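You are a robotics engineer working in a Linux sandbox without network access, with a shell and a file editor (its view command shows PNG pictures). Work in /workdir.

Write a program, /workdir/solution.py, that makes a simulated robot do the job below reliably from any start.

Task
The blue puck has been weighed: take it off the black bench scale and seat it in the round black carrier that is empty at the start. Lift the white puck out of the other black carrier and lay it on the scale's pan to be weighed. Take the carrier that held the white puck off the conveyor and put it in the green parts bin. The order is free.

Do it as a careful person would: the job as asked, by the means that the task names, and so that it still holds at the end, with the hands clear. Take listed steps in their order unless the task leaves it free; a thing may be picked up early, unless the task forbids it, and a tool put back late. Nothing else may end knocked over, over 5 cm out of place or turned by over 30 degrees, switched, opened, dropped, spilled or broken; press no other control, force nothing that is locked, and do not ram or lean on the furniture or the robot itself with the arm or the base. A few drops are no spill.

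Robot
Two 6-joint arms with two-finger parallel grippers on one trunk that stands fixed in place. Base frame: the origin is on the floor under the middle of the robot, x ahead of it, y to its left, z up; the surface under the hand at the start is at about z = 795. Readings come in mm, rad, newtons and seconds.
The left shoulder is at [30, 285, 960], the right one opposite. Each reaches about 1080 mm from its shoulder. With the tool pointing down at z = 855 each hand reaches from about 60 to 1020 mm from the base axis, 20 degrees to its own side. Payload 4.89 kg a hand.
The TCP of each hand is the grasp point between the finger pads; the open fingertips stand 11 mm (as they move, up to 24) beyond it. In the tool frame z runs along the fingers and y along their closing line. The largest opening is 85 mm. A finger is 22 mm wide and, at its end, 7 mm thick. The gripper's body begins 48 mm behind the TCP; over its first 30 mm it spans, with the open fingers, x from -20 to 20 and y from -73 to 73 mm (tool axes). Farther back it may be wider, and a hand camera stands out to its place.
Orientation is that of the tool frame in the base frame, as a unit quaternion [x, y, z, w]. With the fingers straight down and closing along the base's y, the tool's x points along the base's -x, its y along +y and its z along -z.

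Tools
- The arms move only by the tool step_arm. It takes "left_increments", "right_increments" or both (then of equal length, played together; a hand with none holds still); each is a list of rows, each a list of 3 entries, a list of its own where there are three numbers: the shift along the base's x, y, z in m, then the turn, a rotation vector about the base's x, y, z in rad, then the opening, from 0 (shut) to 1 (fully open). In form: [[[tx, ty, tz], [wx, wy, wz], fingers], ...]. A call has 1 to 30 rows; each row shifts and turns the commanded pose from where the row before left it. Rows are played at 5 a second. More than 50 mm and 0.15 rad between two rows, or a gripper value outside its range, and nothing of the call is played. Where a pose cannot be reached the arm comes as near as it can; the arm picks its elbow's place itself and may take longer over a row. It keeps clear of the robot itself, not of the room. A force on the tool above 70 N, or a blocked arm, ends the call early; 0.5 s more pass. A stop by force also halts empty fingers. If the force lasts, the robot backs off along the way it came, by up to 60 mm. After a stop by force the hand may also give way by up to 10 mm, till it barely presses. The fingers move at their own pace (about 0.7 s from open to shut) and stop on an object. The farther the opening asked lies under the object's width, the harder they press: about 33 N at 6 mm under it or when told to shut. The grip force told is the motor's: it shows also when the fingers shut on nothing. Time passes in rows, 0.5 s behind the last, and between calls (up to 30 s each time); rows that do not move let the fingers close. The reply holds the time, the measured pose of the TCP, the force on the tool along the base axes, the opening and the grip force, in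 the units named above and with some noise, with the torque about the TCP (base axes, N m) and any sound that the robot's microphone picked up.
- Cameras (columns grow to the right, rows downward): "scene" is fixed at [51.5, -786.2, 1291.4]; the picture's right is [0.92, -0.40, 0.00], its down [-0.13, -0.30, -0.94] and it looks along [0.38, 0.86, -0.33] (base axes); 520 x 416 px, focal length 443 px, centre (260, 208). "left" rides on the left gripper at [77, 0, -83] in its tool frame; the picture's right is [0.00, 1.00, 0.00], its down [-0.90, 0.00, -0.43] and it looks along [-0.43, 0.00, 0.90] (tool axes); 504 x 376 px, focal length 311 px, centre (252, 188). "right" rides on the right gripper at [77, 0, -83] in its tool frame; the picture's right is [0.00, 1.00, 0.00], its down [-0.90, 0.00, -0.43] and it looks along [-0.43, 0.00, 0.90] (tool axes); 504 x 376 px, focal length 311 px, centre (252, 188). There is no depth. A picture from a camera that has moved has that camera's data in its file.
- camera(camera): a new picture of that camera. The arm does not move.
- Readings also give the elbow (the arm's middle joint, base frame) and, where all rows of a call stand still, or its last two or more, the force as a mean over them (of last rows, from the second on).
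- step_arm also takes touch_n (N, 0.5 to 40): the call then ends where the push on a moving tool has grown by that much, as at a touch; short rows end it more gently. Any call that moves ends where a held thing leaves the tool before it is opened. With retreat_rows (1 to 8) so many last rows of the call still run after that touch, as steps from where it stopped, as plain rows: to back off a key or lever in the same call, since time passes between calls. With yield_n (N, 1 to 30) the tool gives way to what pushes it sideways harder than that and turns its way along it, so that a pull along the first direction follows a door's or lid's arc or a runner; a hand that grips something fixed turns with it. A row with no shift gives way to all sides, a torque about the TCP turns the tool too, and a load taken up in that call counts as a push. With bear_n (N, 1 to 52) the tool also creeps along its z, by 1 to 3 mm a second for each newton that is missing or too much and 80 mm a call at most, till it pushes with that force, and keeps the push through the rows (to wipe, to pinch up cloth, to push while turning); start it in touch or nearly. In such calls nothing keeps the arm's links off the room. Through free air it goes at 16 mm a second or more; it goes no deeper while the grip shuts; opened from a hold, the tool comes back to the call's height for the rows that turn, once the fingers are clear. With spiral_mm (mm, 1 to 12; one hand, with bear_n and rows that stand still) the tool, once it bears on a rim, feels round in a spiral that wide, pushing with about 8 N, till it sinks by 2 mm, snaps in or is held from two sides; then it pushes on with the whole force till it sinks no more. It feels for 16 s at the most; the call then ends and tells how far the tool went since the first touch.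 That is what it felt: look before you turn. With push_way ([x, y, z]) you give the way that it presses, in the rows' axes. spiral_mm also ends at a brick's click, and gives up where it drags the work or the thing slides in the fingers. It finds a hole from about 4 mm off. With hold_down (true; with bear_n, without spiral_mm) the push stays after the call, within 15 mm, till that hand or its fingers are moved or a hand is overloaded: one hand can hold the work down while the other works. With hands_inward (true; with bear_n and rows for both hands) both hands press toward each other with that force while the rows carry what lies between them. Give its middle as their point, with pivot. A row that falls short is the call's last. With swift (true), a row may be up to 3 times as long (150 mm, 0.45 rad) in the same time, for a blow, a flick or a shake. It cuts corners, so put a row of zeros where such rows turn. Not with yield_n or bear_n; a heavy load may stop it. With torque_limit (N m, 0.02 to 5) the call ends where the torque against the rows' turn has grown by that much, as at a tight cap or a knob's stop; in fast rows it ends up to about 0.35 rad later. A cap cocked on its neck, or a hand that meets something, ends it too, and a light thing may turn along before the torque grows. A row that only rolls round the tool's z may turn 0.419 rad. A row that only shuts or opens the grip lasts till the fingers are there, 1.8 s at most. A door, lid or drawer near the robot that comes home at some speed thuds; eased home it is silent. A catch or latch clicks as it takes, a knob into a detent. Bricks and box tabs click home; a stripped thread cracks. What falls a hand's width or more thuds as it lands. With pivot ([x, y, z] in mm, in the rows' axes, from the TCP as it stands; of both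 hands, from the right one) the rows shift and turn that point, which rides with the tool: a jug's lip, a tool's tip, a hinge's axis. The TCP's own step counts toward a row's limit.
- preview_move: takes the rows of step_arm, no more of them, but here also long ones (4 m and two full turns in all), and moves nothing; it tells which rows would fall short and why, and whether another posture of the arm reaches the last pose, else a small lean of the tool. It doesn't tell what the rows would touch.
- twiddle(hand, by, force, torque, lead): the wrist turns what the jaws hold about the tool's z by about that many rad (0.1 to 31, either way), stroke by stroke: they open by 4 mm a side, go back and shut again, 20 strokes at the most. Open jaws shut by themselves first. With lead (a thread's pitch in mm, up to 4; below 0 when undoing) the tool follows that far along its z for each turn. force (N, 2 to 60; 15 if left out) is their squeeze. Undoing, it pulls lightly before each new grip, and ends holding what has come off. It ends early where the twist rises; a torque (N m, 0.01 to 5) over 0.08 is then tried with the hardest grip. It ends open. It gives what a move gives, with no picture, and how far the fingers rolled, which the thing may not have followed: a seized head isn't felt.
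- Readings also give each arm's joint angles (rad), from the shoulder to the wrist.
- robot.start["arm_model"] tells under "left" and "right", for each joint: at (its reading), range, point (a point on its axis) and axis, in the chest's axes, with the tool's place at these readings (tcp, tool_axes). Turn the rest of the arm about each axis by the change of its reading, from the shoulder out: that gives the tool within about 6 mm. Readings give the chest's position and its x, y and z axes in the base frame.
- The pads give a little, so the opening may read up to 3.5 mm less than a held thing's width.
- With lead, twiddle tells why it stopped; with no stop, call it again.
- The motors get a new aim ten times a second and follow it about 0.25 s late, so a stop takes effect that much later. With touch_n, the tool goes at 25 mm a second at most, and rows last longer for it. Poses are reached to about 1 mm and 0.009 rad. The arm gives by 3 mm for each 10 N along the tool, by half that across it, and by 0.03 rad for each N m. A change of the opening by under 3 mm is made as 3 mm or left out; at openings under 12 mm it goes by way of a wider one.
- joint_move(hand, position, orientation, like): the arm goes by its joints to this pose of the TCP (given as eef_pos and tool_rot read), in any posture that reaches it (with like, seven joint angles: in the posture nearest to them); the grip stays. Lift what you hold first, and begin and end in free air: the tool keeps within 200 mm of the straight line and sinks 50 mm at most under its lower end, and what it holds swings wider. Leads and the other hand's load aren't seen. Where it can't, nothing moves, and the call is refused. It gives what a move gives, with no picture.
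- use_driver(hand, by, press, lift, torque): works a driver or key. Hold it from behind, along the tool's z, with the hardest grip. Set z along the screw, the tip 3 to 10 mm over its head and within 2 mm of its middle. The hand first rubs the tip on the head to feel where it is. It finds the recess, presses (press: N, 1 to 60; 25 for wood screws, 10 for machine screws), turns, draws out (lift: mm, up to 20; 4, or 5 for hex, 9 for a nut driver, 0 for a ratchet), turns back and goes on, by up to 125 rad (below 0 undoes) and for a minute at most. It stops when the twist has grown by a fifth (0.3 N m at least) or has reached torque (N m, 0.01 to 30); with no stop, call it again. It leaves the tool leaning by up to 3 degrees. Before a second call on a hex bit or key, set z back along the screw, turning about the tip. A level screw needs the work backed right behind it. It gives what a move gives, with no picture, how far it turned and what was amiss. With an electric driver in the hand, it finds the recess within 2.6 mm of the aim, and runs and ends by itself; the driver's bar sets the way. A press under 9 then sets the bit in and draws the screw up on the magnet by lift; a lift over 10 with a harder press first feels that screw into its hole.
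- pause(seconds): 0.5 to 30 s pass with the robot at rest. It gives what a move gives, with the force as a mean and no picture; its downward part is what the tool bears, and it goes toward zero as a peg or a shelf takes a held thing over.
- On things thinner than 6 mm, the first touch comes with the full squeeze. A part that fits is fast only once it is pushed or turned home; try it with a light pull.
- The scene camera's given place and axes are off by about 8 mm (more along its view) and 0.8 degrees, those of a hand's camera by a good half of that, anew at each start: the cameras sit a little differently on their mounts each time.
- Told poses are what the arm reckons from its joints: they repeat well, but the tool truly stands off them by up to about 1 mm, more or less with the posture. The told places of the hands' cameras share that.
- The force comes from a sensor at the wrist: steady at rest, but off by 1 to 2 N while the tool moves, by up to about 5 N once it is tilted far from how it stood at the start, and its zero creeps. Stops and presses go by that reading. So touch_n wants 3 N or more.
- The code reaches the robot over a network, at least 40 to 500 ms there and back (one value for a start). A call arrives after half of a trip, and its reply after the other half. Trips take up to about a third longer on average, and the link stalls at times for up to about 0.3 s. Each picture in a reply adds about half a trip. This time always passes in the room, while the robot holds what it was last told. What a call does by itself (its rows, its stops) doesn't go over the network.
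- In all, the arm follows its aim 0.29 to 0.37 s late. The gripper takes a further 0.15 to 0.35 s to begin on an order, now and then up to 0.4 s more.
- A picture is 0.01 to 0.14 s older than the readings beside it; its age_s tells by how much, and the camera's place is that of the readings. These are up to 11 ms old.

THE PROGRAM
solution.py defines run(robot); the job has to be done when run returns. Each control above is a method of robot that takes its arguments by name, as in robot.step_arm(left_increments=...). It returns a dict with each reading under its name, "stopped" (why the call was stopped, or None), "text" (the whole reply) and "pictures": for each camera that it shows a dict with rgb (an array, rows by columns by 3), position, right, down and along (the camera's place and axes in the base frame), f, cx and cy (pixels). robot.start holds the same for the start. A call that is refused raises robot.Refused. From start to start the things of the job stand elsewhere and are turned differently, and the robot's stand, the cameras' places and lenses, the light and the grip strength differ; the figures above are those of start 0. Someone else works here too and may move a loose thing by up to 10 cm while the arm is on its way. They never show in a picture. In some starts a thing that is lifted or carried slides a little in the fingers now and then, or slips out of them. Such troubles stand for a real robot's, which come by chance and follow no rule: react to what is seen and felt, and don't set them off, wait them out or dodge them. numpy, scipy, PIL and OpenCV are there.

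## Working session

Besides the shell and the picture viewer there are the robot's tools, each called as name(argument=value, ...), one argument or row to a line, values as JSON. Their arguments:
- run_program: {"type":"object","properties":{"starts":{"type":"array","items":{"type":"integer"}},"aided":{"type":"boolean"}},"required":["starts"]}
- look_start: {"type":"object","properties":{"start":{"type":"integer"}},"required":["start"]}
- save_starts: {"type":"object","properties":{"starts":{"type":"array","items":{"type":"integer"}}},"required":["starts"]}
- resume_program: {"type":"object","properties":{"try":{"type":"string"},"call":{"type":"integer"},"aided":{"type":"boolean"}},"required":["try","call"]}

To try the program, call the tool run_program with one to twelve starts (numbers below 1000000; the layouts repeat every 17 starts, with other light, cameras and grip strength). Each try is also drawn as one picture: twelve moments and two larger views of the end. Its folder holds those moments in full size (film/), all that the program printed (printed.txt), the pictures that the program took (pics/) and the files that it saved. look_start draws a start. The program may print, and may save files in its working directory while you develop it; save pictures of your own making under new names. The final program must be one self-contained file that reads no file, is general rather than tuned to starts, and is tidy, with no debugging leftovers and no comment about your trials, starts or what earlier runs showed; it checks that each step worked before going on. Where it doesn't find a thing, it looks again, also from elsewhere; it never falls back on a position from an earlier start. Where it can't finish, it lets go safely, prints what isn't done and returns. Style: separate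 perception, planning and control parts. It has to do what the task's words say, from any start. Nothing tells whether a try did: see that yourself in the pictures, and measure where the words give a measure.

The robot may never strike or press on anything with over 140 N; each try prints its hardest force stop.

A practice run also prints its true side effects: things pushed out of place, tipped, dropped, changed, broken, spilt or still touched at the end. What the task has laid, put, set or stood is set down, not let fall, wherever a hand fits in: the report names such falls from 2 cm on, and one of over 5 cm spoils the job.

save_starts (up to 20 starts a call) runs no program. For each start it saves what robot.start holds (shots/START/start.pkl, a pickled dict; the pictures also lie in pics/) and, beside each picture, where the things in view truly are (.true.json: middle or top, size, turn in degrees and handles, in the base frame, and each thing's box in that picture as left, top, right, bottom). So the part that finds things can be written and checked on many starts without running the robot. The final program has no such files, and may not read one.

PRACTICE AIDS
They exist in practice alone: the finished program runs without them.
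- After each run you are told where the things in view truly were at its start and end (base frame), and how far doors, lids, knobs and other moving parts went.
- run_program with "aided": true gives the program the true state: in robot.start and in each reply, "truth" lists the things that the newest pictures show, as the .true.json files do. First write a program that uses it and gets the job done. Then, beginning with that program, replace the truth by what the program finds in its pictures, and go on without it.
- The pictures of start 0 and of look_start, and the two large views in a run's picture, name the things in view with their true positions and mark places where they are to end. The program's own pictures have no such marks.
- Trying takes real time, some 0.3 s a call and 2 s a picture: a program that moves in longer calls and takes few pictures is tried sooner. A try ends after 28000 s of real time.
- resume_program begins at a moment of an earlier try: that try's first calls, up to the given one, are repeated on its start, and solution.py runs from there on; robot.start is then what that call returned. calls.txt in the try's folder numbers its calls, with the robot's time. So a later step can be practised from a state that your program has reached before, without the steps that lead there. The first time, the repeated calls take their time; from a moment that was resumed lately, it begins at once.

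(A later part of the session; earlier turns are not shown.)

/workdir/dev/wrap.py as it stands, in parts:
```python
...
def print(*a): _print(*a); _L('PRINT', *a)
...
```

View /workdir/runs/042_start106/film.png

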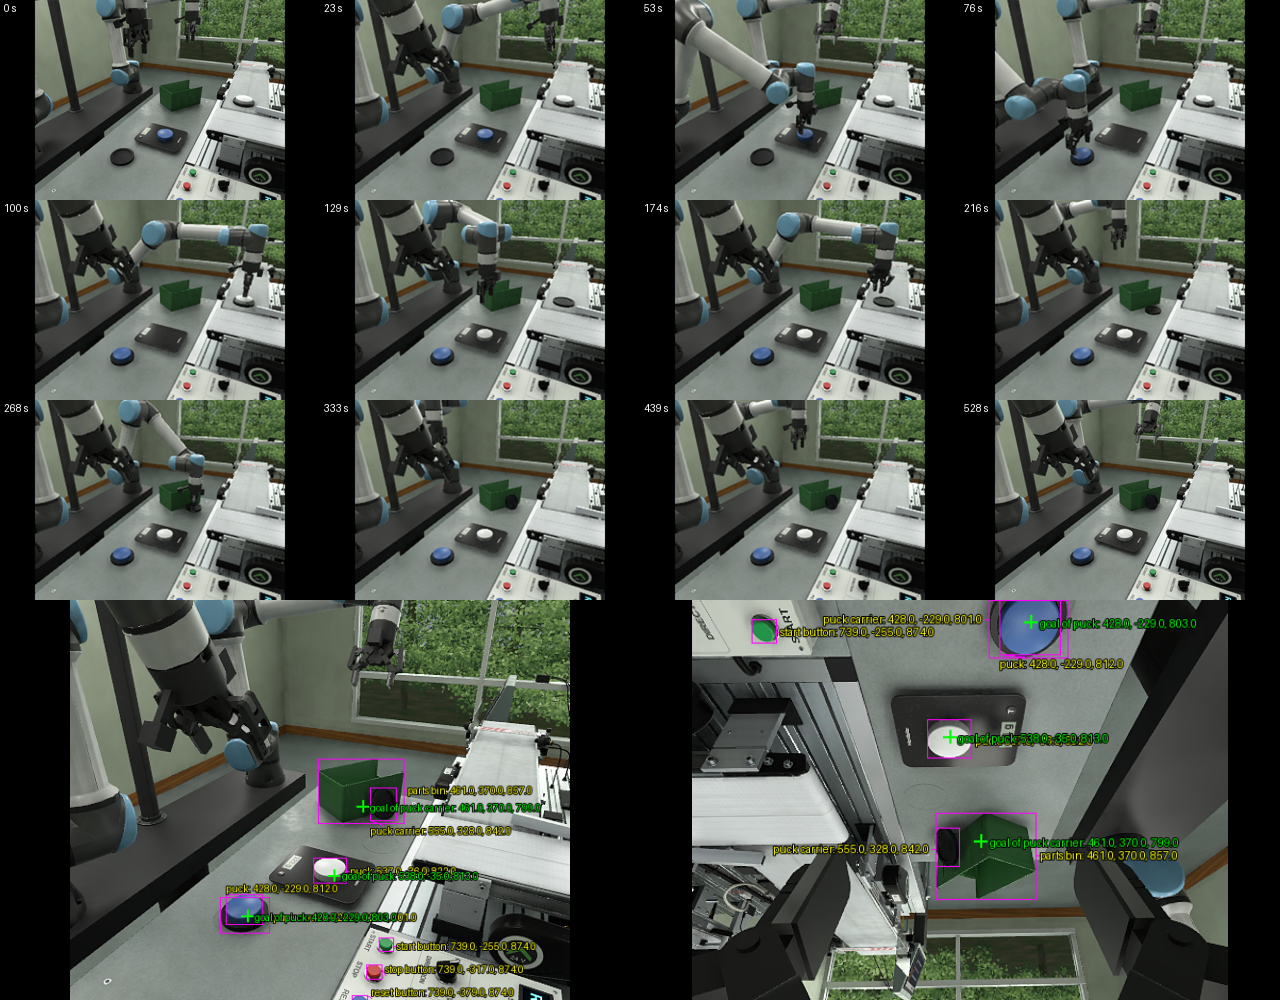

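```bash
cd /workdir; awk '/spot conveyor/{f=1} f' runs/042_start109/log.txt | grep -v "preview\|PIC\|pause" | grep -v "spot.*None" | awk '/PRINT|touch_n|spot conv|left the tool/ || / o (0\.0|[6-8][0-4]\.[0-9]|1[01]\.[0-9]) /' | head -70 | cut -c1-150; cat dev/slips.py
```

```text
   spot conveyor's carrier [846.8, 213.5, 951.4] tilt 0 sup 0.93 0.0s
   spot conveyor's carrier [846.1, 213.8, 952.2] tilt 0 sup 1.00 0.0s
135 t182.1 left 13 {'touch_n': 4.0} [808.4, 235.7, 977.3] yaw 60 tip 0 F [0.0, 0.3, 0.6] o 25.2 stopped in row 13 (left hand): the force on the tool c
137 t184.7 left 1  [807.2, 235.5, 977.8] yaw 60 tip 0 F [-0.8, -0.9, 0.7] o 11.2 
138 t186.0 left 2  [807.2, 235.7, 998.0] yaw 60 tip 0 F [0.2, -0.1, -1.6] o 11.2 
140 t195.9 left 28  [416.3, 399.9, 1001.8] yaw -1 tip 16 F [-0.2, -1.2, -0.8] o 0.0 stopped in row 28 (left hand): the held thing left the tool; the c
PRINT Setback: the conveyor's carrier slipped out of the fingers.
   spot conveyor's carrier [633.6, 371.4, 798.4] tilt 0 sup 1.00 0.8s
   spot conveyor's carrier [630.9, 372.0, 800.5] tilt 0 sup 0.97 0.0s
   spot conveyor's carrier [630.7, 372.3, 801.0] tilt 0 sup 0.91 0.0s
162 t226.1 left 13 {'touch_n': 4.0} [592.9, 394.7, 831.9] yaw 60 tip 0 F [0.1, -0.4, 0.4] o 24.8 stopped in row 12 (left hand): the force on the tool 
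PRINT Setback: the fingers met something on their way down to the conveyor's carrier.
   spot conveyor's carrier [631.0, 372.1, 800.4] tilt 0 sup 1.00 0.0s
   spot conveyor's carrier [631.1, 372.2, 800.9] tilt 0 sup 0.94 0.0s
178 t248.2 left 14 {'touch_n': 4.0} [587.8, 372.0, 805.8] yaw 0 tip 0 F [-0.1, -0.6, 1.2] o 85.1 stopped in row 14 (left hand): the force on the tool 
180 t251.2 left 1  [597.7, 371.9, 806.4] yaw 0 tip 0 F [-1.1, 0.0, 1.4] o 84.8 
181 t252.4 left 2  [598.2, 372.3, 825.5] yaw 0 tip 0 F [-0.8, -0.4, -0.5] o 0.0 stopped in row 2 (left hand): the held thing left the tool; the comman
PRINT Setback: the conveyor's carrier slipped out of the fingers.
   spot conveyor's carrier [661.0, 372.0, 799.7] tilt 3 sup 0.96 0.1s
   spot conveyor's carrier [659.4, 372.4, 801.2] tilt 0 sup 0.93 0.1s
198 t277.1 left 13 {'touch_n': 4.0} [618.3, 360.3, 832.7] yaw -75 tip 3 F [-0.2, -0.7, 1.1] o 25.2 stopped in row 12 (left hand): the force on the too
PRINT Setback: the fingers met something on their way down to the conveyor's carrier.
202 t283.9 left 1  [661.1, 369.4, 1003.4] yaw 0 tip 0 F [-0.4, -0.6, 0.2] o 84.8 
   spot conveyor's carrier [660.5, 372.7, 800.0] tilt 0 sup 0.97 0.0s
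206 t288.3 left 8  [363.6, 376.4, 1185.6] yaw 0 tip 1 F [-0.9, 0.5, 0.3] o 84.8 
210 t293.6 left 11  [617.2, 372.1, 840.7] yaw 0 tip 0 F [-0.3, -0.7, 0.0] o 84.8 
   spot conveyor's carrier [660.3, 372.7, 801.0] tilt 0 sup 0.99 0.0s
213 t296.2 left 1  [617.3, 373.3, 840.7] yaw 0 tip 0 F [-0.4, -0.4, 0.3] o 84.8 
214 t299.9 left 14 {'touch_n': 4.0} [616.9, 373.5, 806.1] yaw 0 tip 0 F [-0.4, 0.0, 0.7] o 85.1 stopped in row 14 (left hand): the force on the tool c
216 t305.0 left 1  [625.3, 371.9, 819.0] yaw 0 tip 0 F [-11.7, -2.4, 32.1] o 0.0 
PRINT Setback: the fingers missed the conveyor's carrier.
   spot conveyor's carrier [687.4, 372.0, 798.6] tilt 4 sup 0.82 0.1s
   spot conveyor's carrier [687.1, 372.9, 801.3] tilt 0 sup 0.76 0.1s
234 t331.5 left 13 {'touch_n': 4.0} [642.4, 387.1, 833.5] yaw 60 tip 15 F [-0.3, -0.9, -0.1] o 25.2 stopped in row 11 (left hand): the force on the to
PRINT Setback: the fingers met something on their way down to the conveyor's carrier.
   spot conveyor's carrier [687.0, 372.5, 800.4] tilt 0 sup 0.76 0.1s
   spot conveyor's carrier [686.9, 373.0, 801.2] tilt 0 sup 0.78 0.1s
250 t354.8 left 14 {'touch_n': 4.0} [656.7, 342.4, 805.8] yaw 45 tip 0 F [-0.6, -1.2, 1.1] o 85.1 stopped in row 14 (left hand): the force on the tool
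253 t359.1 left 2  [661.6, 349.9, 825.0] yaw 45 tip 0 F [-4.7, 0.3, -1.7] o 84.8 
254 t361.4 left 1  [650.6, 349.9, 826.4] yaw 45 tip 0 F [-0.1, -0.5, -0.2] o 68.0 stopped in row 1 (left hand): the held thing left the tool; the comm
PRINT Setback: the conveyor's carrier slipped out of the fingers.
255 t363.8 left 1  [651.0, 351.4, 830.4] yaw 45 tip 0 F [-0.4, -0.8, -0.4] o 84.8 
258 t368.7 left 10  [677.9, 367.8, 999.0] yaw 0 tip 0 F [-0.3, -0.6, -0.8] o 84.8 
   spot conveyor's carrier [687.6, 388.1, 800.5] tilt 0 sup 0.81 0.1s
262 t373.4 left 9  [362.8, 377.0, 1185.4] yaw 0 tip 0 F [-0.4, -0.5, -0.4] o 84.8 
   spot conveyor's carrier [688.1, 388.5, 801.1] tilt 0 sup 0.81 0.1s
271 t387.0 left 13 {'touch_n': 4.0} [645.9, 409.3, 834.3] yaw 45 tip 22 F [-0.5, -1.2, 0.1] o 24.8 stopped in row 11 (left hand): the force on the too
PRINT Setback: the fingers met something on their way down to the conveyor's carrier.
275 t393.3 left 1  [688.8, 384.6, 1002.6] yaw 0 tip 0 F [-0.4, -0.2, 0.1] o 84.8 
   spot conveyor's carrier [689.0, 388.1, 799.8] tilt 0 sup 0.78 0.2s
279 t398.1 left 9  [364.3, 376.4, 1184.8] yaw 0 tip 0 F [-0.8, -0.4, -0.2] o 84.8 
283 t403.9 left 14  [516.8, 270.1, 1210.1] yaw -90 tip 29 F [-0.2, 0.5, 0.3] o 84.8 
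285 t407.8 right 14  [500.4, -206.2, 960.2] yaw 0 tip 0 F [0.9, 0.7, -0.3] o 84.8 
289 t411.0 right 2  [521.5, -206.4, 895.3] yaw 0 tip 0 F [0.0, 0.5, 0.2] o 84.8 
293 t416.7 right 14  [521.0, -333.5, 1209.3] yaw 90 tip 29 F [-1.1, 0.3, -0.3] o 84.8 
295 t420.6 left 14  [541.7, -39.5, 1028.9] yaw 0 tip 1 F [-0.4, -0.2, 0.0] o 84.8 
299 t423.8 left 2  [498.9, -39.3, 1094.9] yaw 0 tip 0 F [-0.5, -0.6, 0.0] o 84.8 
303 t429.1 left 11  [690.7, 384.5, 1001.4] yaw 0 tip 0 F [-0.6, -0.9, -0.1] o 84.8 
   spot conveyor's carrier [689.2, 388.2, 799.6] tilt 0 sup 0.75 0.1s
307 t433.8 left 9  [362.2, 376.6, 1185.9] yaw 0 tip 0 F [0.1, -0.5, -0.1] o 84.8 
310 t440.2 left 1  [362.6, 376.6, 1186.0] yaw 0 tip 0 F [-0.3, -0.5, 0.0] o 0.0 
312 t443.7 left 12  [653.3, 360.9, 864.1] yaw 15 tip 22 F [-0.5, -1.1, 0.1] o 0.0 
313 t447.3 left 15 {'touch_n': 4.0} [666.6, 363.1, 834.3] yaw 15 tip 22 F [-0.3, -1.5, 0.3] o 0.0 stopped in row 14 (left hand): the force on the tool
314 t450.3 left 11 {'bear_n': 8.0, 'push_way': [-0.0, -0.0, -1.0]} [620.0, 314.3, 821.4] yaw 15 tip 23 F [2.9, 3.9, 10.1] o 0.0 
315 t451.5 left 1  [605.2, 309.1, 847.3] yaw 15 tip 22 F [-0.6, -0.7, -0.2] o 0.0 
317 t453.8 left 5  [641.7, 334.5, 1001.9] yaw 0 tip 0 F [-0.3, -0.5, -0.2] o 0.0 
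318 t455.7 left 1  [641.8, 334.5, 1001.8] yaw 0 tip 0 F [0.1, -0.8, -0.4] o 84.8 
   spot conveyor's carrier [687.5, 384.9, 799.6] tilt 0 sup 0.86 1.2s
322 t460.0 left 2  [689.0, 381.0, 1000.9] yaw 0 tip 0 F [-0.4, -0.7, 0.1] o 84.8 
   spot conveyor's carrier [687.1, 384.7, 800.0] tilt 0 sup 0.81 0.1s
import sys,glob,re
for p in sys.argv[1:]:
  for d in sorted(glob.glob('/workdir/runs/'+p+'_*')):
    try: L=open(d+'/log.txt').read().split('\n')
    except: continue
    for i,l in enumerate(L):
        if 'slipped out' in l:
            j=max(k for k in range(i) if re.match(r'\d+ t',L[k])); m=re.match(r'\d+ t(\S+) (\w+) (\d+) .*?(\[.*?\])',L[j]); row=re.search(r'row (\d+)',L[j])
            g=max(k for k in range(j) if re.match(r'\d+ t',L[k]) and re.search(r' o (85|84|25|24|26)\.',L[k]))
            tg=float(re.match(r'\d+ t(\S+)',L[g+1]).group(1)); 
            pic=next((x for x in L[i:] if ' PIC ' in x),'')
            what='K' if 'carrier' in l else 'puck'
            print(d.split('/')[-1],i,l.split()[3][:5],f'dt {float(m.group(1))-tg:.1f} row {row and row.group(1)}/{m.group(3)}',m.group(4),'->',' '.join(re.findall(r'\b(?:'+what+(r'|bin' if what=='K' else '')+r')\[[^]]*\][-\d.]*',pic)).replace(', ',','))
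```

```bash
cd /workdir; python3 - <<'EOF'
import re,glob,collections
tot=collections.Counter()
for f in sorted(glob.glob('runs/02[68]_*/log.txt')+glob.glob('runs/031_*/log.txt')+glob.glob('runs/042_*/log.txt')):
    L=open(f).read().split('\n')
    s=[re.search(r"the (\w+)",l)[1][0] for l in L if 'slipped out' in l]
    held=[re.search(r'held (\[.*?\]) tilt (\d+)',l) for l in L if 'held [' in l]
    if s: print(f.split('/')[1],''.join(s),' '.join(f"{eval(m[1])[2]:.0f}/{m[2]}" for m in held))
    for c in s: tot[c]+=1
    tot['runs']+=1; tot['slipruns']+=bool(s)
print(tot)
EOF
```

```text
026_start36 bw 14/0 12/12 26/0
026_start40 wwww 12/0 16/0 25/1
026_start45 bc 12/5 12/0 26/1 12/0
026_start46 b 12/0 14/12 26/0
028_start49 c 17/0 16/12
028_start50 cc 12/0 14/0
028_start56 wc 11/0 15/0 31/4
028_start58 b 12/2 16/0 26/0
031_start62 ww 12/0 13/12 27/0
031_start63 bwc 14/15 3/44 12/1 26/0
031_start64 bbw 15/16 12/0 26/2
031_start66 bwcc 11/5 13/12 30/5
031_start68 c 15/0 11/0 26/0
031_start69 c 12/0 16/0 26/0
031_start70 wwc 13/0 28/4
042_start103 bwwc 12/0 14/0
042_start106 ccc 12/0 12/0
042_start109 wcccc 12/0 14/16
042_start110 bwcc 13/14 12/0 30/0
042_start111 c 13/0 14/0 27/0
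Counter({'runs': 48, 'c': 22, 'slipruns': 20, 'w': 17, 'b': 10})
```

```bash
cd /workdir; ls dev; grep -il "inner\|internal\|spread" runs/*/solution.py | head -3; for d in runs/00*; do echo $d $(wc -l < $d/solution.py); done 2>/dev/null | head -30
```

```text
aided1.py
base.py
brief.py
bs.py
c.py
cal.py
calmounts.pkl
collect.py
det.py
drops.py
ed.py
exp_drop.py
exp_stand.py
f.py
fing.py
fing2.py
geom.py
held.py
ims.pkl
ims.py
lg.py
lib.py
m_a1.png
m_a2.png
m_b1.png
m_b2.png
m_c1.png
m_c2.png
mont.py
mounts.pkl
moves.py
mp.py
ov.py
overview.py
reg.py
res.sh
sc.py
sc2.py
show.py
slips.py
sol_keep.py
src_v1
src_v2
src_v3
src_v4
src_v5
src_v6
src_v7
stand.pkl
sum.py
t1.py
t10.py
t11.py
t12.py
t13.py
t14.py
t2.py
t3.py
t4.py
t5.py
t6.py
t7.py
t8.py
t9.py
top.py
tri.py
truemount.py
unused.py
vp.py
wrap.py
z.png
z.py
runs/006_start6/solution.py
runs/007_start4/solution.py
runs/008_start0/solution.py
runs/002_start15 56
runs/003_start15 56
runs/004_start0 90
runs/004_start1 90
runs/004_start2 90
runs/005_start10 95
runs/005_start3 95
runs/005_start4 95
runs/005_start5 95
runs/005_start6 95
runs/005_start7 95
runs/005_start8 95
runs/005_start9 95
runs/006_start6 52
runs/007_start4 1286
runs/008_start0 1286
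runs/008_start1 1286
runs/008_start3 1286
runs/008_start5 1286
runs/008_start6 1286
runs/008_start7 1286
runs/008_start8 1286
runs/008_start9 1286
runs/009_start3 48
```

```bash
cd /workdir; ls; wc -l src/*.py; diff -r src dev/src_v7 && echo same
```

```text
__pycache__
build.sh
dev
pics
runs
shots
solution.py
src
start0
  216 src/0_head.py
  456 src/1_perception.py
  130 src/2_room.py
  297 src/3_planning.py
  137 src/4_control.py
  393 src/5_job.py
 1629 total
same
```

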